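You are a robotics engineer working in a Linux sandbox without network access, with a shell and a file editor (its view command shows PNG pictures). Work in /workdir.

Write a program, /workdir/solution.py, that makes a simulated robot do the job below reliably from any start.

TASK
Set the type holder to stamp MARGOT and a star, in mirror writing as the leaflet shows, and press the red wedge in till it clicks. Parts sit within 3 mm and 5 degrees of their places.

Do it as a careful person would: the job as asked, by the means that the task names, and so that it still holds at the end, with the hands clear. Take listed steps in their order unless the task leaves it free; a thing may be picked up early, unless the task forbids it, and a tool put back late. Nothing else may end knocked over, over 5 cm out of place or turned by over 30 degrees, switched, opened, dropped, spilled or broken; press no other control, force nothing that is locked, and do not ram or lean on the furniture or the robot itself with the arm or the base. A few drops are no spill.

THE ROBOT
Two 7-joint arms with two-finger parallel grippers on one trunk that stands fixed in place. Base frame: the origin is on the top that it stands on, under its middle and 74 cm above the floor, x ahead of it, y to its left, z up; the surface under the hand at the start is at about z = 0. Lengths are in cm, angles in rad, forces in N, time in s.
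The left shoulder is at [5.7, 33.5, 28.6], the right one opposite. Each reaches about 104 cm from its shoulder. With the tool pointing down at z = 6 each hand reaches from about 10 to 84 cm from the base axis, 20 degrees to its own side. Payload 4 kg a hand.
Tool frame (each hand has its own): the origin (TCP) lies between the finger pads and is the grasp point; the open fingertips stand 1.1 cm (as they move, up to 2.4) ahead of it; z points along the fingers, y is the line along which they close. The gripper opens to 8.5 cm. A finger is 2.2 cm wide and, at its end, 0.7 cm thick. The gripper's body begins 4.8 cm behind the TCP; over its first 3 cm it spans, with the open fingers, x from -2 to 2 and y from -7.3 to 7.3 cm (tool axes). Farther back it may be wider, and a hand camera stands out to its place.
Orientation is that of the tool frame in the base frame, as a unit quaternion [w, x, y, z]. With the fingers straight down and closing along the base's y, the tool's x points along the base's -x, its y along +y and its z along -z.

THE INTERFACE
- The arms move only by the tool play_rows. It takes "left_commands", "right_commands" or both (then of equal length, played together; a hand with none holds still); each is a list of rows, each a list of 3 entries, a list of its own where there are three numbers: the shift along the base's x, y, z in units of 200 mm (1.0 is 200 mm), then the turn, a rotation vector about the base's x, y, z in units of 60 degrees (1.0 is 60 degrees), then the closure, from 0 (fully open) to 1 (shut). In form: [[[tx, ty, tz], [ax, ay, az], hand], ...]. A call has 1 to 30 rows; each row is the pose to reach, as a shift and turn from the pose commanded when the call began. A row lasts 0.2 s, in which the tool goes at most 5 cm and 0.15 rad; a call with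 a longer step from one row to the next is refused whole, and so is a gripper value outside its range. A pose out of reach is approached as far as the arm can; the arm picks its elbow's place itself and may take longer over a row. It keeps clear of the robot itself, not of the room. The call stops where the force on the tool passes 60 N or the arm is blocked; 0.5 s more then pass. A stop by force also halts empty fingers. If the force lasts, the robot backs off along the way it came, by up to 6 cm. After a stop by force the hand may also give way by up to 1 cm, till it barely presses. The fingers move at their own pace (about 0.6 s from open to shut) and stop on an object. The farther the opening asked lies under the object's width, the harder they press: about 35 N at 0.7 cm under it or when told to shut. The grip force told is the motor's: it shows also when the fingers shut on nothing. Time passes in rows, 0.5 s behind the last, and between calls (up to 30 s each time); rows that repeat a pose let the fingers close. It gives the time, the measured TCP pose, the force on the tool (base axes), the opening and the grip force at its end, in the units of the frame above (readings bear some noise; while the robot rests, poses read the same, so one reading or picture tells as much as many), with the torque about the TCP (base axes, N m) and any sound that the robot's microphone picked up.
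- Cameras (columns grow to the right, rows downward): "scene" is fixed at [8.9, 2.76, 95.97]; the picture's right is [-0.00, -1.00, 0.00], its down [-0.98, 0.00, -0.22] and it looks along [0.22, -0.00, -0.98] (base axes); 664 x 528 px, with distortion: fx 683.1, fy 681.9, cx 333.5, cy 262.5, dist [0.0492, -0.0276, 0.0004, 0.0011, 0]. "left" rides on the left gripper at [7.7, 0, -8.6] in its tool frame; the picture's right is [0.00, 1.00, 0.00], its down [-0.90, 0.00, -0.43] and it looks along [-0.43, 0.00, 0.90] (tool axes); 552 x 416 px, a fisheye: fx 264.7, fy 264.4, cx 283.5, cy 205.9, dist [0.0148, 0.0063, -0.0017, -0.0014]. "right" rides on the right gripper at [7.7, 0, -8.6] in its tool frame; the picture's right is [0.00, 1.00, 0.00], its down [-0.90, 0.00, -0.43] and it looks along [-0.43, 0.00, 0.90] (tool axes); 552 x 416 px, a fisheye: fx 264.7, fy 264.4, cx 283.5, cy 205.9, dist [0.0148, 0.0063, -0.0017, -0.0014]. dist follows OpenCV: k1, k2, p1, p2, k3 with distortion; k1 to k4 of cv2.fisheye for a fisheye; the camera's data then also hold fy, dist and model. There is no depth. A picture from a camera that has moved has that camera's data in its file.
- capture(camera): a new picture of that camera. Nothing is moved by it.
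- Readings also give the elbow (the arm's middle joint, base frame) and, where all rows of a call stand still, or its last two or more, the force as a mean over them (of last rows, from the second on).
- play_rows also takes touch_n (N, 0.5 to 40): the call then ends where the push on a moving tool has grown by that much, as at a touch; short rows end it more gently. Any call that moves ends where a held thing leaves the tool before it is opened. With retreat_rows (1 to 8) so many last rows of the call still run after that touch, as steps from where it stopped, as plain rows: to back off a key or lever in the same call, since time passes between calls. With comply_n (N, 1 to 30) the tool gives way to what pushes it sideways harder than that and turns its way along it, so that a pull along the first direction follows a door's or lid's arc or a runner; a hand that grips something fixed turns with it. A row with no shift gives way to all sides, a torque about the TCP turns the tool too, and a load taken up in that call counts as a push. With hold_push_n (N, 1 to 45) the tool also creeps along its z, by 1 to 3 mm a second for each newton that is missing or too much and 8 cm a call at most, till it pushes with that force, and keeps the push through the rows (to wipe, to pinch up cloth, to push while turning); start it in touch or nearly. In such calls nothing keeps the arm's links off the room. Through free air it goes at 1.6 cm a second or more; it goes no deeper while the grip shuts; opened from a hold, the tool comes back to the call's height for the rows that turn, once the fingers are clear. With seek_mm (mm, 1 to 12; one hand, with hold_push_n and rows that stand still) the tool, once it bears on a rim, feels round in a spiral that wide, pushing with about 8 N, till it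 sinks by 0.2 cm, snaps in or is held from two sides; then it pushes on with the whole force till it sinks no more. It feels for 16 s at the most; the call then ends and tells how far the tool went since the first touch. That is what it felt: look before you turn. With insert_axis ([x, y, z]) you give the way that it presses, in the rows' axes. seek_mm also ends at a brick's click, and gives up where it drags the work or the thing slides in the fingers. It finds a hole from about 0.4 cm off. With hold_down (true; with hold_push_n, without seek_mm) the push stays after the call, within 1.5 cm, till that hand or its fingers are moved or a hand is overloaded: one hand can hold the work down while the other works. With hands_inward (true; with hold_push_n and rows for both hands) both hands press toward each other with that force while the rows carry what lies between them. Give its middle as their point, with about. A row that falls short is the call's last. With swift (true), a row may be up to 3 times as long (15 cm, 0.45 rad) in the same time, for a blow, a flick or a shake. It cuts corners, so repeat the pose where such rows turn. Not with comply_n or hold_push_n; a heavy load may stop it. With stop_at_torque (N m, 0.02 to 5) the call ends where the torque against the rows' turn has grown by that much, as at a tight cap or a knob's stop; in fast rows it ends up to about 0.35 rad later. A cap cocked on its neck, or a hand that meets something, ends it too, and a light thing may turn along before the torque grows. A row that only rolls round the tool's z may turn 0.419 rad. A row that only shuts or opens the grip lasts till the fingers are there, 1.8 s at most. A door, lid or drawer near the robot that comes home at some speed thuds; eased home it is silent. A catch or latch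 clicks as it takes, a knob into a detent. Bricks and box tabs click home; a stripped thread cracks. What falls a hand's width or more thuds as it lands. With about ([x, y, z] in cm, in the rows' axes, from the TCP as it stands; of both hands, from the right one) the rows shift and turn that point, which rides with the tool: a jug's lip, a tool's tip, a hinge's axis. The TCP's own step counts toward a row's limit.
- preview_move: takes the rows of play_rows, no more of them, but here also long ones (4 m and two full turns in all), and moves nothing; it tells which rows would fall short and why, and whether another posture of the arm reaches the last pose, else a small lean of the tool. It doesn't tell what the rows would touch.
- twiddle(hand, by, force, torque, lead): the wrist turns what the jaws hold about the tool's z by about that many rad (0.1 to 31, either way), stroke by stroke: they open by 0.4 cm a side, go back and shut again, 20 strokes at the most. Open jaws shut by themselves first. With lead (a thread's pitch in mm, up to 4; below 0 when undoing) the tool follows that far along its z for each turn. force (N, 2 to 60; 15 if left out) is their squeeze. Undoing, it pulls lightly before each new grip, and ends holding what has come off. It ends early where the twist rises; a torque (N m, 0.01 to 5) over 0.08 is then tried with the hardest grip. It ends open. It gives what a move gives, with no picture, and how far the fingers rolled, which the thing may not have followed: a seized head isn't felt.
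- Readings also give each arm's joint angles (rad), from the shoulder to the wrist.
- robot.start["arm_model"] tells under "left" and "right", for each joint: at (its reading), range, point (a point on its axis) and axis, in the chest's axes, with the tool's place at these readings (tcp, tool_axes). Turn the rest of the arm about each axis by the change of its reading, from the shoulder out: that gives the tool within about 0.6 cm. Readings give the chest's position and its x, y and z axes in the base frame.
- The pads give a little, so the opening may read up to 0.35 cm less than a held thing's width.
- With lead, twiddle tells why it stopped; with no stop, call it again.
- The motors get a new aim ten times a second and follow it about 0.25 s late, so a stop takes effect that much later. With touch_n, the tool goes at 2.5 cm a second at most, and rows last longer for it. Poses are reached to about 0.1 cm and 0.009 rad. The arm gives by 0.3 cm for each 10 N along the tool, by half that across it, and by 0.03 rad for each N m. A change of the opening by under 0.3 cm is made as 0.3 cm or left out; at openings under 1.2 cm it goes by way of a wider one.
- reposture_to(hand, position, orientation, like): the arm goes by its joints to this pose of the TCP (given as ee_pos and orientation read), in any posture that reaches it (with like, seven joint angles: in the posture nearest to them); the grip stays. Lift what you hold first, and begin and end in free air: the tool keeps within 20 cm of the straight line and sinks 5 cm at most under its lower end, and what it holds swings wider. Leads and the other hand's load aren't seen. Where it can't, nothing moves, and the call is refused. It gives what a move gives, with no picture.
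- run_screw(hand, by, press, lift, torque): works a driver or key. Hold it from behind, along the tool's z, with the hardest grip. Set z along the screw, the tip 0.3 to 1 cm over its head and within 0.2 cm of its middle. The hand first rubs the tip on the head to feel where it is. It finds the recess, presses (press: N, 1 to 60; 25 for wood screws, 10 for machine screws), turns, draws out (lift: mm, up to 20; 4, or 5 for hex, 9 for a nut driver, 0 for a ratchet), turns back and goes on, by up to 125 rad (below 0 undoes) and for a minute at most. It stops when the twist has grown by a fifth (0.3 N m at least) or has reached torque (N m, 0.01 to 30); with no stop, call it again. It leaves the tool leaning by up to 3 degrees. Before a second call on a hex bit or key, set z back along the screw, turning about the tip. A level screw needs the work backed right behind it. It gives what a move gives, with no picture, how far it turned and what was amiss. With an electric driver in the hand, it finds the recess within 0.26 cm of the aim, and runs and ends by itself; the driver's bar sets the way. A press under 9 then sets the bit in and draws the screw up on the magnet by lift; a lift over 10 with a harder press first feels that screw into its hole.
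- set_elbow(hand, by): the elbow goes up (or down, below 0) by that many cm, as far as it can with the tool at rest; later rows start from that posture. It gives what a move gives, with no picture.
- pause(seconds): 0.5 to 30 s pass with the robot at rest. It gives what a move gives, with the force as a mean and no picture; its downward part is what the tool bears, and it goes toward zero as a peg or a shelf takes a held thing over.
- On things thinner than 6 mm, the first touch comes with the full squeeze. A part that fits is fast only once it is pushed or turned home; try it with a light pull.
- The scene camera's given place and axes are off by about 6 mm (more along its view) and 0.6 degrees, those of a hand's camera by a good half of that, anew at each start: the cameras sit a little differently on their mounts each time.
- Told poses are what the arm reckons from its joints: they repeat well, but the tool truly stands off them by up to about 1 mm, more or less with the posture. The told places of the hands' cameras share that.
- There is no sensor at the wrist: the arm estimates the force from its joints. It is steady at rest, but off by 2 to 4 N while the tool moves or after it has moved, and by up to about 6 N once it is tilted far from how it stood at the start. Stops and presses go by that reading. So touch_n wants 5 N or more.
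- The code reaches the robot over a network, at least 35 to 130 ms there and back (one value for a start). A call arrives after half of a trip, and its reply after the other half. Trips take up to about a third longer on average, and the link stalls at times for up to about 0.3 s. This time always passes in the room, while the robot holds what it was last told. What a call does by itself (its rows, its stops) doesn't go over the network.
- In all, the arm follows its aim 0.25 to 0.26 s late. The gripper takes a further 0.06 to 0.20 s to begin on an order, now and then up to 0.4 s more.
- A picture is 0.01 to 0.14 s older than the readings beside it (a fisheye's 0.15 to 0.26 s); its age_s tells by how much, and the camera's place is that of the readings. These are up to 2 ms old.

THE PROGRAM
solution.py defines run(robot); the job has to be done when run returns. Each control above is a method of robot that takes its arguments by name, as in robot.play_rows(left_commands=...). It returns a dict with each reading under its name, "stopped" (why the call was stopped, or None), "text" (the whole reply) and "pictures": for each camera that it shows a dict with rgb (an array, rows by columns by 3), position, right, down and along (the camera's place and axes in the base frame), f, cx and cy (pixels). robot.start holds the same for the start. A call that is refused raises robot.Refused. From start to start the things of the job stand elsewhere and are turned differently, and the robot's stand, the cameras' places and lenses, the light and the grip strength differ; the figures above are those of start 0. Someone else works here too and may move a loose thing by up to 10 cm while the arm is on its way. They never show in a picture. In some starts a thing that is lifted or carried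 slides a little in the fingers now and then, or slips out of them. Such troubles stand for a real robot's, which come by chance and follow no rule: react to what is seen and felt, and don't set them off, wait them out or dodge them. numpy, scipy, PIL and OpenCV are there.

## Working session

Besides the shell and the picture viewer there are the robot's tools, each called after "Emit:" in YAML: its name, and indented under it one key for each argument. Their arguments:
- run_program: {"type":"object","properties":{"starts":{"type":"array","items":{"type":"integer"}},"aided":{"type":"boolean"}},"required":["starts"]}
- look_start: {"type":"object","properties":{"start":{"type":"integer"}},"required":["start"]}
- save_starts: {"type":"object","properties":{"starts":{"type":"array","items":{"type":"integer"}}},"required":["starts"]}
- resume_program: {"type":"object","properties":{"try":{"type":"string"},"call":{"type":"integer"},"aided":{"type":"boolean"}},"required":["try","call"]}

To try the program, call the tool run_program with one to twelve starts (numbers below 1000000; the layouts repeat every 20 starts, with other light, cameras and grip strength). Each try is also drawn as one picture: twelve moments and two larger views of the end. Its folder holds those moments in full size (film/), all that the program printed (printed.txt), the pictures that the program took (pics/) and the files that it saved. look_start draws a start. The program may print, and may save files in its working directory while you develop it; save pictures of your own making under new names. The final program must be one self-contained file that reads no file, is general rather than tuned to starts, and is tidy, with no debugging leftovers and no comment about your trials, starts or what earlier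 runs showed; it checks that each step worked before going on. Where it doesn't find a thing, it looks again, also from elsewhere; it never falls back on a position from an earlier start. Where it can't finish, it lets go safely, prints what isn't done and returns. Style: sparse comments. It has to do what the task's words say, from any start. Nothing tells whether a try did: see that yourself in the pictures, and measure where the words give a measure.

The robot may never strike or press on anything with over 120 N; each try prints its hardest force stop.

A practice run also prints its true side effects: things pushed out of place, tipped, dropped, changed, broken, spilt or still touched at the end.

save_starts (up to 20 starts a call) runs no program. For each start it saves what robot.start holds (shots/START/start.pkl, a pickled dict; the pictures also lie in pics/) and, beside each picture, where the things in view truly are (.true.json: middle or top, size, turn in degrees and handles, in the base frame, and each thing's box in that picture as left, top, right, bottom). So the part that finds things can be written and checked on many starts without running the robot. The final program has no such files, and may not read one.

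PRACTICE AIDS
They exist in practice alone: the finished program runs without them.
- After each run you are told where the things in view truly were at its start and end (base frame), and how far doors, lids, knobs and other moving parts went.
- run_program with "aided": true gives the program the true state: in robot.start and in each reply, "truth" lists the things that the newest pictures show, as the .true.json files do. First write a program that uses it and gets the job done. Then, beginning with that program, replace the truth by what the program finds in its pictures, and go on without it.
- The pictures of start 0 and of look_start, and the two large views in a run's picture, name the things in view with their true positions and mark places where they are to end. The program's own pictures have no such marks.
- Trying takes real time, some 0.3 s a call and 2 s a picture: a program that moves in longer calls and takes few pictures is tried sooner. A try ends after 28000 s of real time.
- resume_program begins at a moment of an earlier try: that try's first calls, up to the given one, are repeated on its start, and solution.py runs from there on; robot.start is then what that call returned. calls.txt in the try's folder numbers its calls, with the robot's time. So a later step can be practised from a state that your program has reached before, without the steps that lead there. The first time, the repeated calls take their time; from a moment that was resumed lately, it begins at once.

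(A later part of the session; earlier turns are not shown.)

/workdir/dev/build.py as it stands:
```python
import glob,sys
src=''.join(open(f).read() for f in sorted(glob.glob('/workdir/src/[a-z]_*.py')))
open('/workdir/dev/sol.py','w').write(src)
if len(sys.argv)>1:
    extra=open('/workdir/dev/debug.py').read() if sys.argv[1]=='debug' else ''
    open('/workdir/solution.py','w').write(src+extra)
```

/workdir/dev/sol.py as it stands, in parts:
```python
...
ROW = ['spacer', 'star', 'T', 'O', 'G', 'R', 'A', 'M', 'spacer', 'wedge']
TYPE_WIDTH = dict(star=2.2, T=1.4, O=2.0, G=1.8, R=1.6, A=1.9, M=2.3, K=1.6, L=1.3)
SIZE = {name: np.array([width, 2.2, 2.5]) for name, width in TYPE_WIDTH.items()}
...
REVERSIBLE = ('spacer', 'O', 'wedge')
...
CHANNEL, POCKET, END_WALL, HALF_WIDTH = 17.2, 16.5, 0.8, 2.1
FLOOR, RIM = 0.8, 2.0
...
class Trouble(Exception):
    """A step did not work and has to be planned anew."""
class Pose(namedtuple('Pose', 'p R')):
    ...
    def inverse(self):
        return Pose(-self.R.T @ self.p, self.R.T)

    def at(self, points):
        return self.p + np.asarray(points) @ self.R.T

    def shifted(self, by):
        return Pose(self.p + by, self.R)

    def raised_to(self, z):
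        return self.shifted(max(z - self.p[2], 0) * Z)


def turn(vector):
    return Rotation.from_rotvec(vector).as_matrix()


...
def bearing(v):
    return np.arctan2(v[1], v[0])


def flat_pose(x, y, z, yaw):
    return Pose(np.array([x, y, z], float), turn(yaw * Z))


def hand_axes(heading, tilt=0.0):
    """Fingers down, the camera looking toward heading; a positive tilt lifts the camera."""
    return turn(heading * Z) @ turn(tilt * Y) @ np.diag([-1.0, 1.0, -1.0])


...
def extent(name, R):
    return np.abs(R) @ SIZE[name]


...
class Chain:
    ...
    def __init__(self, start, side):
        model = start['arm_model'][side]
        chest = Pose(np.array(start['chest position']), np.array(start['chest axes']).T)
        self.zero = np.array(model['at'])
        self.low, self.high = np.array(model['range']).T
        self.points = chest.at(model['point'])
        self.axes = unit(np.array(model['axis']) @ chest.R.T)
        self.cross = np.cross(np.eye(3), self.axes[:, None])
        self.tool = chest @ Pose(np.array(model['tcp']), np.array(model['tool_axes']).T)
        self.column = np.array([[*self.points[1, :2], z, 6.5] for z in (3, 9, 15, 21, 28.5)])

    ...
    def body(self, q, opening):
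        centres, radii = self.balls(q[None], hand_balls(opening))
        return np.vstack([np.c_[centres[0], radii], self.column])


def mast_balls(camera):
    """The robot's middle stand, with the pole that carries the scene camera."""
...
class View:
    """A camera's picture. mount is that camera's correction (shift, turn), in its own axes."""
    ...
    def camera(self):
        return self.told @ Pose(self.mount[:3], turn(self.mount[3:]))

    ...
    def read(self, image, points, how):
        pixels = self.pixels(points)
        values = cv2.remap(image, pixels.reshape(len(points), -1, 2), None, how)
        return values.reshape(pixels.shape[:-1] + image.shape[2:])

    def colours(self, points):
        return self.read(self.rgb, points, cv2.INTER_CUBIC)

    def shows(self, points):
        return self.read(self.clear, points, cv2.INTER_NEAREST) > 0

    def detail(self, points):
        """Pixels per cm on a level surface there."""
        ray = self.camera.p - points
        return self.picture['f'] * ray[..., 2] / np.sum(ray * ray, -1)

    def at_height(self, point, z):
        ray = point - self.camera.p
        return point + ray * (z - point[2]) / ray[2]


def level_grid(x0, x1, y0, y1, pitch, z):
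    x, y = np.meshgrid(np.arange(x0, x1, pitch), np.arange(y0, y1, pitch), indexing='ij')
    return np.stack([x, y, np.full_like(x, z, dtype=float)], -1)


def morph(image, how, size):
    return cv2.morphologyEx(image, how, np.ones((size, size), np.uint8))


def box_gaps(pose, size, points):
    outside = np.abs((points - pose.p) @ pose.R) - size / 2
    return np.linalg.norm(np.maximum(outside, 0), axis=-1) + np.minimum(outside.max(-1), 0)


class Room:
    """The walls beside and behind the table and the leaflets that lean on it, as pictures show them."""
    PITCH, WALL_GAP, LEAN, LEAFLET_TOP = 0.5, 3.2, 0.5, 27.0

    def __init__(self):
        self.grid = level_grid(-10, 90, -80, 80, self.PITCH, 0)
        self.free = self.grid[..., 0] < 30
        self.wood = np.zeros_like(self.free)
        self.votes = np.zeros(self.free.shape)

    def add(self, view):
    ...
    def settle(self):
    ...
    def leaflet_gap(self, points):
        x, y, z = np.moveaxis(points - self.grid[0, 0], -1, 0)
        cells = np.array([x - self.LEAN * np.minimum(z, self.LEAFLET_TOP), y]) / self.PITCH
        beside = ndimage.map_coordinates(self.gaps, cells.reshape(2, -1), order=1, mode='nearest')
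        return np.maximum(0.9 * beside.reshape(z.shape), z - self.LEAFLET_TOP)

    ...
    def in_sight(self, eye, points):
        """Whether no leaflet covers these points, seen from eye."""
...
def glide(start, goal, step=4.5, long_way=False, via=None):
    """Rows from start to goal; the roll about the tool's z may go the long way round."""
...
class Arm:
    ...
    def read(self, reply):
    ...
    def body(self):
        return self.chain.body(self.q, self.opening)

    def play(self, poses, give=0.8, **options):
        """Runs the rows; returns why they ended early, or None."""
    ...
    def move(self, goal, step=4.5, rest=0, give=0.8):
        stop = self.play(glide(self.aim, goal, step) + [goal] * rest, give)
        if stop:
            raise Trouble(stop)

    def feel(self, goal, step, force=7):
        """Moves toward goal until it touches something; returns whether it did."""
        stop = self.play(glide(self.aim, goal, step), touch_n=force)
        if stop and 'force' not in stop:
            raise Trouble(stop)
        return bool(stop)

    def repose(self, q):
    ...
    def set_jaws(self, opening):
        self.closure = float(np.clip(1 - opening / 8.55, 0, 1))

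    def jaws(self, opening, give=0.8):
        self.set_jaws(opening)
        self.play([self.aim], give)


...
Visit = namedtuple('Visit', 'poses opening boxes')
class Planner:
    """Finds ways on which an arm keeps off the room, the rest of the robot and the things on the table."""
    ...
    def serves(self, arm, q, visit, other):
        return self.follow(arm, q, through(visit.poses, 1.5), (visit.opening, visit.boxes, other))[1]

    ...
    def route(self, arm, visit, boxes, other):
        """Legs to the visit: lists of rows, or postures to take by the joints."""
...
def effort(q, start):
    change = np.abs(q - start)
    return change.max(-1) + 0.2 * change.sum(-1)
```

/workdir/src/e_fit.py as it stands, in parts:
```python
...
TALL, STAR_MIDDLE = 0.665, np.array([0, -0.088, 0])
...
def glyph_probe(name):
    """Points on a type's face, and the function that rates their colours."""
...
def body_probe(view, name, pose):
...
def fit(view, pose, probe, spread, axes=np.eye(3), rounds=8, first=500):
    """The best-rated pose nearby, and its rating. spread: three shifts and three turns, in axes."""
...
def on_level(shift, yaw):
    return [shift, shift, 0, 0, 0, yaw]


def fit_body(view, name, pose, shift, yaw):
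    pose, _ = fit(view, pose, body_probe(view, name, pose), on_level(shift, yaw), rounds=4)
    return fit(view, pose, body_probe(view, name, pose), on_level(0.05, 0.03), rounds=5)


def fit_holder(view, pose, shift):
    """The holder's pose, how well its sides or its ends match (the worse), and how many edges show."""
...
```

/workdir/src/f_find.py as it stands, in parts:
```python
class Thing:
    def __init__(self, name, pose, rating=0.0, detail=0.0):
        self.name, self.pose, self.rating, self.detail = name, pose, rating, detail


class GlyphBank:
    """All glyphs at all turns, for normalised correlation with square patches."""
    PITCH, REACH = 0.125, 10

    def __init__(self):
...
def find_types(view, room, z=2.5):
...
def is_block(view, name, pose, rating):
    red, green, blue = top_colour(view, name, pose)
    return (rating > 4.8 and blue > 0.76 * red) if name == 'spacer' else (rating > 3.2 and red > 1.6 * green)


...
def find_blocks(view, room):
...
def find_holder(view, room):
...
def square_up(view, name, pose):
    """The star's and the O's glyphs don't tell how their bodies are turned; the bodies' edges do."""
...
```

View /workdir/dev/a.png

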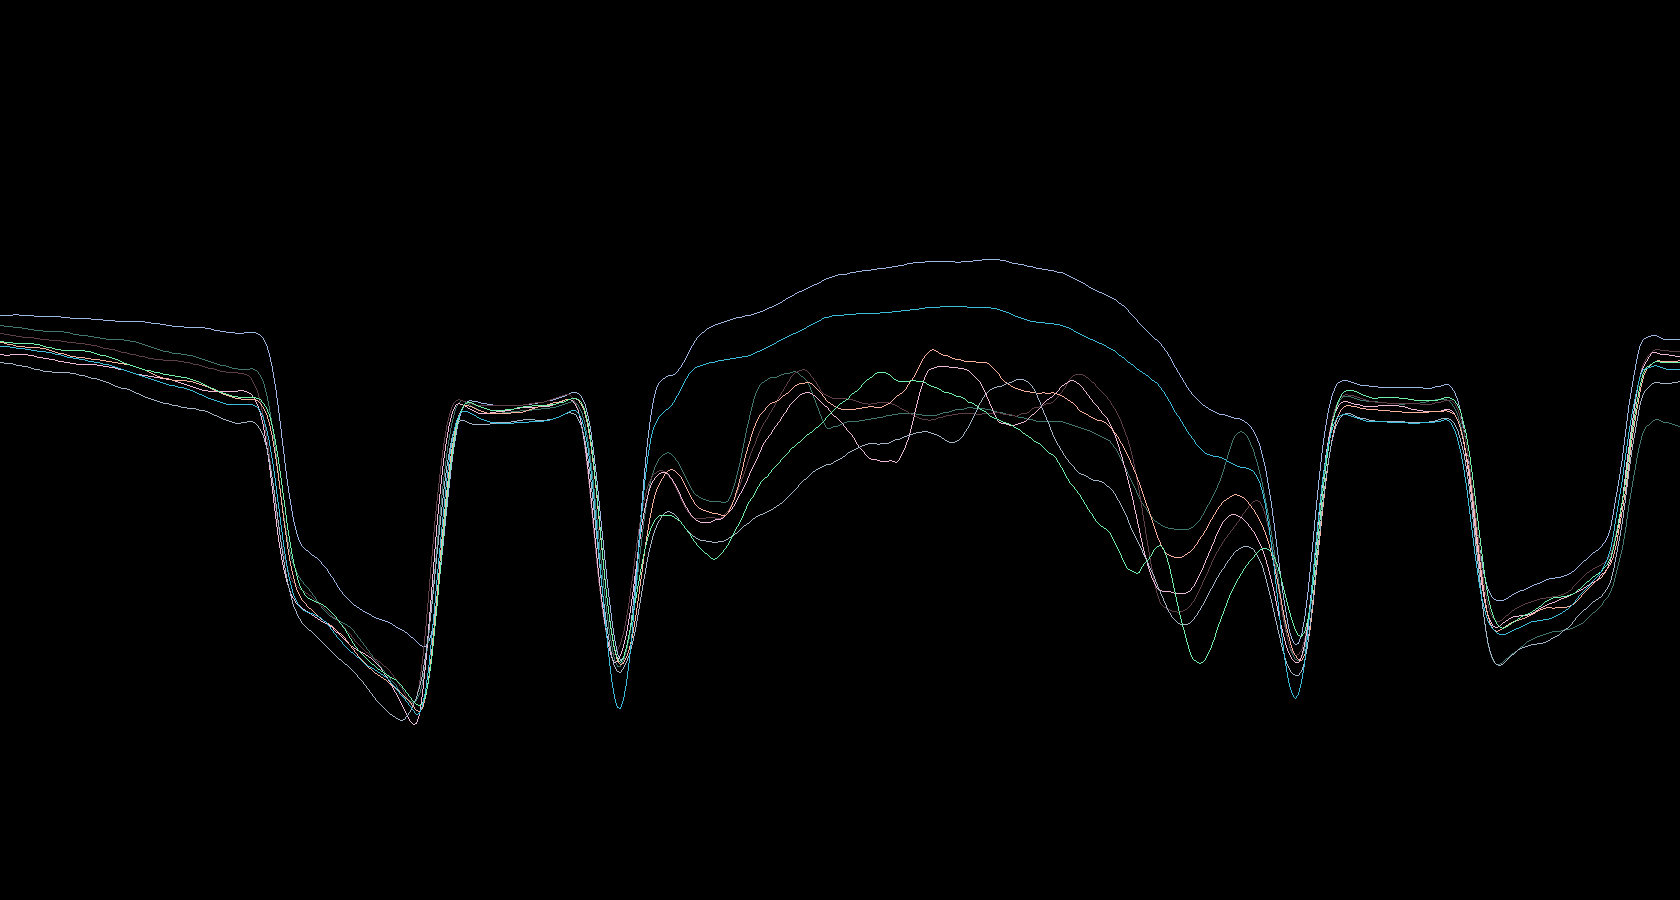

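```bash
cd /workdir/src && cat >> e_fit.py <<'EOF'


def fingers_middle(view, hand, opening):
    """Where along the tool's y the middle between the two grey finger faces appears."""
    across = np.arange(-320, 321) / 100
    faces = np.array([[(1.1, y, z) for y in across] for z in np.linspace(-1, 1.2, 14)])
    profile = np.log(view.colours(hand.at(faces)).sum(-1).mean(0) + 5)
    rise = np.r_[np.zeros(4), profile[8:] - profile[:-8], np.zeros(4)]
    middle, inner = np.meshgrid(np.arange(280, 361), round(50 * opening) + np.arange(2, 20))
    outer = inner + 53
    score = rise[middle + inner] - rise[middle - inner] + rise[middle - outer] - rise[middle + outer]
    return across[middle.flat[score.argmax()]]
EOF
cat > h_table.py <<'EOF'


def slot(index, gap=0.0):
    """The place of the row's part number index, in the holder's frame."""
    size = SIZE[ROW[index]]
    along = POCKET if ROW[index] == 'wedge' else sum(SIZE[name][0] for name in ROW[:index]) + size[0] / 2 + gap
    return flat_pose(along, 0, FLOOR + size[2] / 2, 0)


def apart(a, b):
    return float(np.linalg.norm((a - b)[:2]))


class Table:
    """What the pictures have told so far: the loose parts, the holder, and how the hands' cameras really sit."""

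    def __init__(self, room):
        self.room, self.things, self.holder = room, [], None
        self.seen = np.zeros(room.grid.shape[:2])
        self.sightings, self.doubted, self.filled = [], [], 0

    def named(self, name):
        things = [thing for thing in self.things if thing.name == name]
        centre = self.holder.pose.p if self.holder else Planner.HUB
        return sorted(things, key=lambda thing: apart(thing.pose.p, centre) - 6 * min(thing.detail, 10))

    def missing(self):
        wanted = ROW[self.filled:]
        names = {name for name in wanted if len(self.named(name)) < wanted.count(name)}
        return names | ({'holder'} if self.holder is None else set())

    def on_holder(self, view, point):
        if self.holder is None:
            return False
        x, y, _ = self.holder.pose.inverse().at(view.at_height(point, 2.6))
        return -4 < x < CHANNEL + 1.2 and abs(y) < HALF_WIDTH + 0.3

    def take_in(self, view, holder=False):
        """Updates the things from a picture and returns those that it shows."""
        if holder or self.holder is None:
            found = find_holder(view, self.room)
            if found and (self.holder is None or found.detail > 0.7 * self.holder.detail
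                          or apart(found.pose.p, self.holder.pose.p) > 2):
                self.holder = found
                self.things = [thing for thing in self.things if not self.on_holder(view, thing.pose.p)]
        grid = self.room.grid + 2 * Z
        shown = view.shows(grid) & self.room.in_sight(view.camera.p, grid)
        self.seen = np.maximum(self.seen, view.detail(grid) * (morph(np.uint8(shown), cv2.MORPH_ERODE, 9) > 0))
        news = [new for new in find_types(view, self.room) + find_blocks(view, self.room)
                if not self.on_holder(view, new.pose.p)]
        shown = [thing for thing in (self.merge(view, new) for new in news) if thing]
        for thing in shown:
            if thing.name in TYPE_WIDTH and thing.detail > 6 and thing.rating > 0.9:
                self.things = [other for other in self.things if other.name != thing.name or other in shown]
        self.adjust_cameras()
        return shown

    def merge(self, view, new):
        if new.detail < 10 and any(name == new.name and apart(new.pose.p, p) < 2 for name, p in self.doubted):
            return None
        old = next((thing for thing in self.things if apart(thing.pose.p, new.pose.p) < 1.6), None)
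        if old and old.name != new.name:
            if old.detail > new.detail:
                return None
            self.things.remove(old)
            old = None
        if old is None:
            self.things.append(new)
        elif new.detail > 0.85 * old.detail and not old.studied:
            old.pose, old.rating, old.detail = new.pose, new.rating, new.detail
        if new.name in TYPE_WIDTH and new.detail > 5:
            mark = new.pose.at(SIZE[new.name][2] / 2 * Z + STAR_MIDDLE * (new.name == 'star'))
            self.sightings.append(((old or new).mark, view, view.camera.inverse().at(mark)))
        return old or new

    def forget(self, thing):
        if thing in self.things:
            self.things.remove(thing)

    def adjust_cameras(self):
        """Corrects the cameras' mounts so that all sightings of each unmoved type agree."""
        if not self.sightings:
            return
        first, blocks, seen_at, sigmas = {}, [], [], []

        def columns(key, sigma):
            if key not in first:
                first[key] = len(sigmas)
                sigmas.extend(sigma)
            return slice(first[key], first[key] + len(sigma))

        for mark, view, local in self.sightings:
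            ray = view.told.R @ local
            ray *= (2.5 - view.told.p[2]) / ray[2]
            flatten = (np.eye(3) - np.outer(ray, Z) / ray[2])[:2]
            effect = np.hstack([flatten @ view.told.R, flatten @ np.cross(view.told.R.T, ray).T])
            blocks.append([(columns(id(view.mount), [0.3] * 3 + [0.005] * 3), effect),
                           (columns(view, [0.04] * 3 + [0.0012] * 3), effect), (columns(mark, [1e3] * 2), -np.eye(2))])
            seen_at.append((view.told.p + ray)[:2])
        A = np.zeros((len(blocks), 2, len(sigmas)))
        for row, entries in zip(A, blocks):
            for where, block in entries:
                row[:, where] = block
        seen_at, weights = np.array(seen_at), np.full(len(A), 1 / 0.05)
        for _ in range(4):
            weighted = (A * weights[:, None, None]).reshape(-1, len(sigmas))
            x = np.linalg.solve(weighted.T @ weighted + np.diag(np.array(sigmas) ** -2.0),
                                -weighted.T @ (seen_at * weights[:, None]).ravel())
            weights = 1 / np.hypot(0.05, 0.7 * np.linalg.norm(A @ x + seen_at, axis=1))
        for _, view, _ in self.sightings:
            view.mount[:] = x[columns(id(view.mount), [0] * 6)]

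    def boxes(self, margin, but=None, holder=True):
        boxes = [(thing.pose, SIZE[thing.name]) for thing in self.things if thing is not but]
        if holder and self.holder:
            row = sum(SIZE[name][0] for name in ROW[:self.filled])
            for middle, size in (((CHANNEL / 2, 0, 1), (CHANNEL + 2 * END_WALL, 2 * HALF_WIDTH, RIM)),
                                 ((-6, 0, 1.1), (10.5, 1.9, 2.2)), ((row / 2, 0, 1.65), (row, 2.2, 3.3 * (row > 0)))):
                boxes.append((self.holder.pose @ flat_pose(*middle, 0), np.array(size)))
        return [(pose, size + 2 * margin) for pose, size in boxes]

    def free_spots(self, thing):
        """Well-seen places with room around them, the nearest first."""
        spots = np.vstack([thing.pose.p * [1, 1, 0], level_grid(20, 44, -24, 25, 3, 0).reshape(-1, 3)])
        cells = np.clip(((spots - self.room.grid[0, 0]) / self.room.PITCH).astype(int)[:, :2], 0,
                        np.array(self.seen.shape) - 1)
        room = np.min([box_gaps(pose, size, spots + Z) for pose, size in self.boxes(0, thing)] +
                      [self.room.leaflet_gap(spots) - 4], 0)
        spots = spots[(room > 4) & (self.seen[tuple(cells.T)] > 4)]
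        return spots[np.argsort(np.linalg.norm(spots - thing.pose.p, axis=1))]
EOF
python3 - <<'EOF'
s=open('f_find.py').read()
s=s.replace("""        self.name, self.pose, self.rating, self.detail = name, pose, rating, detail
""","""        self.name, self.pose, self.rating, self.detail = name, pose, rating, detail
        self.mark, self.studied = object(), False

    @property
    def upright(self):
        return self.pose.R[2, 2] > 0.9
""")
s+='''

def best_end(views, name, pose):
    """The wedge's pose or its reverse, whichever puts the chamfered foot where the pictures show it."""
    ends = [pose, Pose(pose.p, pose.R @ turn(np.pi * Y))]
    fits = [[fit_body(view, name, end, 0.12, 0.03) for view in views] for end in ends]
    return max(fits, key=lambda each: sum(rating for _, rating in each))[-1][0]
'''
open('f_find.py','w').write(s)
EOF
cat > i_job.py <<'EOF'


GRIP_HEIGHT, CARRY_HEIGHT, APPROACH = 3.72, 8.1, 5.5
LANDING_GAP, PROUD, JAW_PLAY, SQUEEZE = 0.7, 0.15, 1.2, 0.8

# How a part is taken. It goes to the holder, or else to rest: a pose on the table.
Step = namedtuple('Step', 'arm grasp rest')


def width_across(name, pose, hand):
    return float(np.abs(hand.R[:, 1] @ pose.R) @ SIZE[name])


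def backed_off(hand):
    return hand.shifted(-APPROACH * hand.R[:, 2])


def carried(hand):
    return hand.shifted((CARRY_HEIGHT - GRIP_HEIGHT) * Z)


def setting_grasps(name, pose):
    """Grasps from above that leave the face toward the handle standing a little out of the fingers."""
    width, _, height = SIZE[name]
    ahead = 0 if name == 'wedge' else 1.1 + PROUD - width / 2
    for flip, heading in product((0, np.pi)[:1 + (name in REVERSIBLE)], (0, np.pi)):
        grip = Pose(np.array([ahead, 0, GRIP_HEIGHT - height / 2]), hand_axes(heading))
        yield pose @ flat_pose(0, 0, 0, flip) @ grip, grip


def shifting_grasps(name, pose, tip_over):
    """Grasps for moving a part on the table, each with the turn that it gets about the fingers' closing line."""
    size = extent(name, pose.R)
    ways = [sign * axis for axis in pose.R.T[np.abs(pose.R[2]) < 0.5] for sign in (1, -1)]
    if not tip_over:
        options = [(way, tilt, 0) for tilt in (0, 15, -15, 30, -30, 45) for way in ways]
    else:
        ways = [-pose.R[:, 2]] if abs(pose.R[2, 2]) < 0.5 else ways
        options = [(sign * way, tilt, sign * 90) for sign, tilt in ((1, -30), (1, -18), (-1, 60)) for way in ways]
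    for way, tilt, swing in options:
        tip = pose.p + (max(size[2] - 1.35, 0.25 + 1.1 * abs(np.sin(np.radians(tilt)))) - size[2] / 2) * Z
        if swing:
            tip = tip - np.sign(swing) * way * max(0.45, 1.25 - np.abs(way @ pose.R) @ SIZE[name] / 2)
        R = hand_axes(bearing(way), np.radians(tilt))
        yield Pose(tip - 2.36 * R[:, 2], R), turn(np.radians(swing) * np.cross(Z, way))


class Job:
    def __init__(self, robot):
        self.robot, self.room = robot, Room()
        self.arms = [Arm(robot, side) for side in ('left', 'right')]
        self.mast = mast_balls(np.array(robot.start['pictures']['scene']['position']))
        self.planner, self.table = Planner(self.room, self.mast), Table(self.room)
        self.arm, self.hint = self.arms[0], None

    def partner(self, arm):
        return self.arms[arm is self.arms[0]]

    def arms_in_turn(self):
        return self.arm, self.partner(self.arm)

    def other_body(self, arm):
        """The other arm as it will stand while this one works."""
        other = self.partner(arm)
        return other.body() if other.parked else other.chain.body(other.parking, 3.4)

    # Looking

    def view_of(self, picture, mount, mast=True):
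        return View(picture, mount, np.vstack([arm.body() for arm in self.arms] + [self.mast] * mast))

    def look(self, arm):
        return self.view_of(self.robot.capture(camera=arm.side)['pictures'][arm.side], arm.mount)

    def get_bearings(self):
        pictures = self.robot.start['pictures']
        views = [self.view_of(pictures[arm.side], arm.mount) for arm in self.arms]
        for view in views + [self.view_of(pictures['scene'], np.zeros(6), mast=False)]:
            self.room.add(view)
        self.room.settle()
        for view in views:
            self.table.take_in(view, holder=True)
        for arm in self.arms:
            arm.parking = self.parking_posture(arm)
        if self.table.holder and self.table.holder.pose.at(CHANNEL / 2 * X)[1] < -14:
            self.arm = self.arms[1]

    def look_from(self, spot, height, headings=None, arms=None):
        """Takes a picture from above a spot, if an arm can get there."""
        for arm in arms or self.arms_in_turn():
            for heading in headings or arm.heading + np.pi / 4 * np.array([0, 1, -1, 2, -2, 4]):
                R = hand_axes(heading)
                visit = Visit([Pose(np.array([*spot[:2], height]) - R @ [7.7, 0, -8.6], R)], 3.4, self.table.boxes(1))
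                if len(self.postures(arm, visit)):
                    self.go(arm, visit)
                    view = self.look(arm)
                    self.table.take_in(view, holder=True)
                    return view
        return None

    def search(self, done):
        """Looks where something was last seen, then wherever the table is least well seen, until done()."""
        table, grid = self.table, self.room.grid
        if self.hint is not None:
            spot, self.hint = self.hint, None
            self.look_from(spot, 27) or self.look_from((spot + Planner.HUB) / 2, 34)
        wanted = (grid[..., 0] > 1) & (grid[..., 0] < 58) & (grid[..., 1] > self.room.right + 7) & (grid[..., 1] < 38)
        wanted &= self.room.gaps > 1
        for height in (34, 25):
            spots = [np.array(spot) for spot in product((11, 26, 42), (-46, -28, -10, 10, 26))]
            while spots and not done():
                unseen = grid[wanted & (table.seen < 200 / height)][:, :2]
                gains = [np.sum(np.linalg.norm(unseen - spot, axis=1) < height / 2) for spot in spots]
                if max(gains) < 20:
                    break
                self.look_from(spots.pop(int(np.argmax(gains))), height)
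            if done():
                return
            table.seen *= 0.6
        table.doubted.clear()

    def locate(self, name):
        if not self.table.named(name):
            self.search(lambda: self.table.named(name))
        if not self.table.named(name):
            raise Trouble(f'the {name} is not to be found')
        return self.table.named(name)[0]

    def locate_holder(self):
        if self.table.holder is None:
            self.search(lambda: self.table.holder)
        if self.table.holder is None:
            raise Trouble('the holder is not to be found')

    def calibrate(self, arm):
        """Two pictures of the same types from opposite sides show how the camera really sits."""
        middle = Planner.HUB + 4 * arm.outward * Y
        marks = sorted((thing.pose.p for thing in self.table.things if thing.name in TYPE_WIDTH),
                       key=lambda p: apart(p, middle))
        spot = np.clip(np.mean(marks[:3] or [middle], 0), middle - [5, 14, 0], middle + [5, 14, 0])
        self.look_from(spot, 27, arms=[arm])
        self.look_from(spot, 24, [arm.heading + np.pi + turned for turned in (0, 0.6, -0.6, 1.2, -1.2)], [arm])
        arm.calibrated = True

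    def inspect(self, arm, thing):
        """Measures the thing from close by; forgets it if it isn't there."""
        expected, view = thing.pose, self.look(arm)
        shown = thing in self.table.take_in(view)
        pose = expected if thing.studied or not shown else thing.pose
        if thing.name in TYPE_WIDTH and thing.upright:
            spread = on_level(0.1 if shown else 0.3, 0.06 * (thing.name != 'O'))
            pose, rating = fit(view, pose, glyph_probe(thing.name), spread)
            pose, there = square_up(view, thing.name, pose), rating > 0.78
        else:
            pose, rating = fit_body(view, thing.name, pose, 0.2, 0.08)
            there = is_block(view, thing.name, pose, rating)
        if not there or thing not in self.table.things:
            self.table.forget(thing)
            self.table.doubted.append((thing.name, expected.p))
            self.hint = expected.p
            return None
        thing.pose, thing.detail = pose, view.detail(pose.p)
        return view

    def study(self, thing):
        """Looks along the wedge to see at which end its foot is."""
        views = []
        for arm, tilt, far in product(self.arms_in_turn(), (-0.3, 0.0, 0.5), (0, 4)):
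            long_way = thing.pose.R[:, 1] if abs(thing.pose.R[2, 1]) < 0.5 else thing.pose.R[:, 0]
            headings = sorted((bearing(long_way), bearing(-long_way)), key=lambda h: -np.cos(h - arm.heading))
            for heading in headings:
                R = hand_axes(heading, tilt)
                visit = Visit([Pose(thing.pose.p - R @ [0.8, 0, 6.3 + far], R)], 4.5, self.table.boxes(0.6))
                if not views and len(self.postures(arm, visit)):
                    self.go(arm, visit)
                    views.append(self.inspect(arm, thing))
                    if views[0] is None:
                        return
        if views:
            thing.pose = best_end(views, thing.name, thing.pose)
        thing.studied = True

    # Moving

    def postures(self, arm, visit, near=None):
        return self.planner.postures(arm, visit, self.other_body(arm), arm.q if near is None else near)

    def parking_visits(self, arm):
        for place in ((27, 37, 44), (30, 32, 46), (34, 27, 48), (36, 22, 56)):
            for heading in arm.heading + np.pi / 4 * np.array([0, 1, -1, 2, -2, 4]):
                yield Visit([Pose(np.array(place) * [1, arm.outward, 1.0], hand_axes(heading))], 3.4, [])

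    def parking_posture(self, arm):
        for visit in self.parking_visits(arm):
            q = self.planner.postures(arm, visit, self.partner(arm).chain.column, arm.q)
            if len(q):
                return q[0]
        return arm.q

    def park(self, arm):
        other = self.partner(arm).body()
        for visit in self.parking_visits(arm):
            if len(self.planner.postures(arm, visit, other, arm.q)):
                self.travel(arm, visit)
                break
        arm.parked = True

    def go(self, arm, visit):
        if not self.partner(arm).parked:
            self.park(self.partner(arm))
        self.arm, arm.parked = arm, False
        self.travel(arm, visit)

    def travel(self, arm, visit):
        if arm.load is None:
            arm.set_jaws(visit.opening)
        stop = None
        for _ in range(3):
            legs = self.planner.route(arm, visit, self.table.boxes(0.4), self.partner(arm).body())
            legs[-1] = legs[-1] + [visit.poses[0]] * 2
            for leg in legs:
                stop = arm.play(leg) if isinstance(leg, list) else arm.repose(leg)
                self.check_load(arm)
                if stop:
                    break
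            else:
                return
        raise Trouble(stop)

    def check_load(self, arm):
        if arm.load is not None and abs(arm.opening - arm.load_width) > 0.3:
            raise Trouble('the part has slipped')

    # Choosing how to take a part

    def taking(self, thing, grasp):
        opening = width_across(thing.name, thing.pose, grasp) + JAW_PLAY
        return Visit([backed_off(grasp), grasp, carried(grasp)], opening, self.table.boxes(0.1, thing))

    def setting(self, index, grip):
        """From a pose that shows one of the holder's ends, over the slot and down into it."""
        holder = self.table.holder.pose
        landing = slot(index, LANDING_GAP) @ grip
        sight = np.clip(landing.p[0], *((6, 13) if grip.R[0, 0] > 0 else (4.2, 11.2)))
        poses = [carried(landing).shifted((sight - landing.p[0]) * X), carried(landing), landing]
        return Visit([holder @ pose for pose in poses], SIZE[ROW[index]][1] + 0.9, [])

    def putting(self, thing, grasp, rest):
        hand = rest @ thing.pose.inverse() @ grasp
        opening = width_across(thing.name, thing.pose, grasp) + JAW_PLAY
        return Visit([carried(hand), hand, backed_off(hand)], opening, self.table.boxes(0.3, thing))

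    def direct_step(self, arm, thing, index):
        options = []
        for grasp, grip in setting_grasps(thing.name, thing.pose):
            taking = self.postures(arm, self.taking(thing, grasp))
            setting = self.postures(arm, self.setting(index, grip), taking[0]) if len(taking) else []
            if len(setting):
                options.append((1.5 * effort(taking[0], arm.q) + effort(setting[0], taking[0]), Step(arm, grasp, None)))
        return min(options, key=lambda option: option[0])[1] if options else None

    def shifting_step(self, arm, thing, index, tip_over):
        for grasp, swing in shifting_grasps(thing.name, thing.pose, tip_over):
            taking = self.postures(arm, self.taking(thing, grasp))
            rest = self.resting_place(arm, thing, index, grasp, swing, taking[0]) if len(taking) else None
            if rest:
                return Step(arm, grasp, rest)
        return None

    def resting_place(self, arm, thing, index, grasp, swing, near, picky=True):
        """Where to put the thing down so that its next step can be done."""
        spots = self.table.free_spots(thing)
        for spot, yaw in product(spots[np.r_[:min(len(spots), 3), 3:len(spots):5]], (0, 0.8, -0.8, 1.6, -1.6, 3.1)):
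            R = turn(yaw * Z) @ swing @ thing.pose.R
            rest = Pose(spot + extent(thing.name, R)[2] / 2 * Z, R)
            if len(self.postures(arm, self.putting(thing, grasp, rest), near)):
                if not picky or self.can_go_on(thing, rest, index):
                    return rest
        return None

    def can_go_on(self, thing, rest, index):
        before, thing.pose = thing.pose, rest
        if thing.upright:
            fine = any(self.direct_step(arm, thing, index) for arm in self.arms_in_turn())
        else:
            grasp, _ = next(shifting_grasps(thing.name, rest, True))
            fine = any(len(self.postures(arm, self.taking(thing, grasp))) for arm in self.arms_in_turn())
        thing.pose = before
        return fine

    def choose(self, thing, index):
        for arm in self.arms_in_turn():
            step = self.direct_step(arm, thing, index) if thing.upright else self.shifting_step(arm, thing, index, True)
            if step:
                return step
        for arm in self.arms_in_turn():
            step = self.shifting_step(arm, thing, index, False)
            if step:
                return step
        raise Trouble(f'the {thing.name} is out of reach')

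    # Handling

    def fetch(self, index):
        """Takes up the row's next part; returns it, the step and the hand's pose in the part's frame."""
        name = ROW[index]
        for _ in range(8):
            self.locate_holder()
            thing = self.locate(name)
            if name == 'wedge' and not thing.studied:
                self.study(thing)
                continue
            step = self.choose(thing, index)
            arm, planned = step.arm, thing.pose
            if not arm.calibrated:
                self.calibrate(arm)
                continue
            self.go(arm, self.taking(thing, step.grasp))
            if not self.inspect(arm, thing):
                continue
            change = min((thing.pose @ flat_pose(0, 0, 0, flip) @ planned.inverse()
                          for flip in (0, np.pi)[:1 + (name in REVERSIBLE and thing.upright)]),
                         key=lambda pose: -np.trace(pose.R))
            grasp = change @ step.grasp
            visit = self.taking(thing, grasp)
            near = apart(thing.pose.p, planned.p) < 1.2 and np.trace(change.R) > 2.94
            if near and self.planner.serves(arm, arm.q[None], Visit([arm.aim] + visit.poses, *visit[1:]),
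                                            self.other_body(arm))[0]:
                thing.pose = change @ planned
                self.grab(arm, thing, grasp)
                return thing, step, thing.pose.inverse() @ grasp
        raise Trouble(f'the {name} could not be taken')

    def grab(self, arm, thing, grasp):
        width = width_across(thing.name, thing.pose, grasp)
        along = grasp.R[:, 2]
        arm.move(grasp.shifted(-2.2 * along), 1.7)
        thing.mark = object()
        if arm.feel(grasp, 0.45, 9):
            arm.move(backed_off(grasp), 2)
            raise Trouble('the fingers met something')
        arm.jaws(width - SQUEEZE)
        if abs(arm.opening - width) > 0.13:
            found = arm.opening
            arm.jaws(width + JAW_PLAY)
            arm.move(backed_off(grasp), 2)
            thing.studied = False
            raise Trouble(f'the jaws found {found:.2f} cm instead of {width:.2f}')
        arm.load, arm.load_width = grasp.inverse().at(thing.pose.p), width
        self.table.forget(thing)
        self.carrying = thing, grasp
        arm.move(carried(grasp), 1.5)
        self.check_load(arm)

    def let_go(self, arm, opening, away):
        arm.jaws(opening)
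        arm.load = None
        arm.move(away, 2, rest=2)

    def put_down(self, arm, thing, grasp, rest):
        visit = self.putting(thing, grasp, rest)
        self.go(arm, visit)
        hand = visit.poses[1]
        arm.move(hand.shifted(1.1 * Z), 1.2)
        if arm.feel(hand.shifted(-0.1 * Z), 0.25):
            arm.move(arm.aim.shifted(0.08 * Z))
        self.check_load(arm)
        self.let_go(arm, visit.opening, backed_off(arm.aim))
        thing.pose, thing.detail, thing.studied = rest, 5.0, False
        self.table.things.append(thing)

    def track_holder(self, view):
        """Measures the holder anew; returns whether it is about where it was."""
        before = self.table.holder.pose
        pose, rating, _ = fit_holder(view, before, 0.25)
        if rating < 3.5:
            found = find_holder(view, self.room)
            if found is None:
                self.table.holder, self.hint = None, before.at(CHANNEL / 2 * X)
                self.locate_holder()
                return False
            pose = found.pose
        self.table.holder.pose = pose
        return max(apart(pose.at(u * X), before.at(u * X)) for u in (0, CHANNEL)) < 0.8

    def measure_held(self, arm, view, name, grip):
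        """The held part in the tool frame, and how that shifts for each cm that it has slid out."""
        held, top = grip.inverse(), SIZE[name][2] / 2 * Z
        held = held.shifted(fingers_middle(view, arm.pose, arm.opening) * Y)
        pose = arm.pose @ held
        for spread in ([0.2, 0.03, 0.2, 0, 0.03, 0], [0.04, 0.02, 0.05, 0, 0.02, 0]):
            probe = glyph_probe(name) if name in TYPE_WIDTH else body_probe(view, name, pose)
            pose, rating = fit(view, pose, probe, spread, arm.pose.R, rounds=5)
        if rating < (0.7 if name in TYPE_WIDTH else 2.5):
            raise Trouble(f'the {name} sits askew in the fingers')
        if name not in TYPE_WIDTH:
            return Pose(arm.pose.inverse().at(pose.p) * [1, 0, 1] + held.p * Y, held.R), np.zeros(3)
        eye, face = arm.pose.inverse().at([view.camera.p, pose.at(top)])
        ray = (face - eye) / (face - eye)[2]
        return held.shifted(((face + ray * (held.at(top) - face)[2]) - held.at(top)) * X), ray * X

    def lower_into(self, arm, landing, floor_slack):
        """Lowers the held part; returns how far above the expected height it touched down."""
        above = landing.shifted((RIM - FLOOR + 0.55) * Z)
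        offset = np.zeros(3)
        for _ in range(3):
            arm.move(landing.raised_to(max(arm.aim.p[2], above.p[2] + 1.2)).shifted(offset), 1.5)
            arm.play(glide(arm.aim, above.shifted(offset + 0.9 * Z), 0.8) +
                     glide(above.shifted(offset + 0.9 * Z), above.shifted(offset), 0.3))
            error = (arm.pose.p - above.p) @ landing.R[:, 1]
            if abs(error) < 0.025:
                break
            offset = offset - 0.8 * error * landing.R[:, 1]
        arm.feel(landing.shifted(offset - floor_slack * Z), 0.2)
        self.check_load(arm)
        return arm.pose.p[2] - landing.p[2]

    def insert(self, arm, index, grip):
        name = ROW[index]
        nudges = [0, 0, 0.035, -0.035, 0.07, -0.07]
        for _ in range(9):
            self.go(arm, self.setting(index, grip))
            view = self.look(arm)
            if not self.track_holder(view):
                continue
            held, slip = self.measure_held(arm, view, name, grip)
            holder = self.table.holder.pose
            landing = holder @ slot(index, LANDING_GAP).shifted(nudges.pop(0) * Y) @ held.inverse()
            high = self.lower_into(arm, landing, 0.7)
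            if high < 0.8:
                break
            arm.move(arm.aim.raised_to(CARRY_HEIGHT), 1.5)
            if not nudges:
                raise Trouble(f'the {name} does not go into the holder')
        else:
            raise Trouble('the holder does not stay put')
        if name == 'wedge':
            self.press(arm)
        else:
            home = holder @ slot(index, -0.05) @ held.shifted(slip * max(high, 0)).inverse()
            start = arm.aim.shifted(0.12 * Z)
            way = ((home.p - arm.pose.p) @ holder.R[:, 0]) * holder.R[:, 0]
            arm.play([start] + glide(start, start.shifted(way), 0.2))
        self.let_go(arm, SIZE[name][1] + 0.9, arm.aim.raised_to(9.5))

    def press(self, arm):
        """Pushes harder step by step until the wedge clicks, then eases off without pulling."""
        arm.heard.clear()
        top = arm.aim
        for depth in (1.0, 1.3, 1.6, 1.9):
            arm.play(glide(arm.aim, top.shifted(-depth * Z), 0.25), give=2.5)
            if self.clicked(arm) or arm.push > 40:
                break
        arm.move(Pose(arm.aim.p * [1, 1, 0] + (arm.pose.p[2] - 0.15) * Z, arm.aim.R), 0.3)

    def clicked(self, arm):
        return 'snap' in ' '.join(arm.heard).split('pop')[-1]

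    def in_place(self, arm, index):
        name, view = ROW[index], self.look(arm)
        pose, rating, _ = fit_holder(view, self.table.holder.pose, 0.1)
        if rating > 3.5:
            self.table.holder.pose = pose
        place = self.table.holder.pose @ slot(index)
        if name in TYPE_WIDTH:
            pose, rating = fit(view, place, glyph_probe(name), [0.2, 0.04, 0, 0, 0, 0.02], place.R)
            return rating > 0.78 and apart(pose.p, place.p) < 0.5
        return True

    def set_part(self, index):
        trouble = None
        for _ in range(10):
            try:
                thing, step, grip = self.fetch(index)
                if step.rest:
                    self.put_down(step.arm, thing, thing.pose @ grip, step.rest)
                    continue
                self.insert(step.arm, index, grip)
                if self.in_place(step.arm, index):
                    return
                raise Trouble(f'the {ROW[index]} is not in its place')
            except Trouble as error:
                trouble = error
                print(f'{ROW[index]}: {error}')
                self.free_hand(index)
        raise Trouble(f'the {ROW[index]} could not be set: {trouble}')

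    def free_hand(self, index):
        arm = self.arm
        if arm.load is None:
            return
        thing, grasp = self.carrying
        if arm.opening > arm.load_width - 0.3:
            rest = self.resting_place(arm, thing, index, grasp, np.eye(3), arm.q, picky=False)
            self.put_down(arm, thing, grasp, rest or thing.pose)
        else:
            arm.load, self.hint = None, arm.pose.p
            arm.move(arm.aim.raised_to(CARRY_HEIGHT))

    def do(self):
        self.get_bearings()
        self.search(lambda: not self.table.missing())
        for index in range(len(ROW)):
            self.set_part(index)
            self.table.filled = index + 1


def run(robot):
    job = Job(robot)
    try:
        job.do()
        print('The row is set and the wedge has clicked.')
    except (Trouble, robot.Refused) as error:
        print(f'Not done: {", ".join(ROW[job.table.filled:])} ({error}).')
    job.park(job.arm)
EOF
cd ../dev && python3 build.py && python3 -c "import sol"
```

```text
(no output)
```

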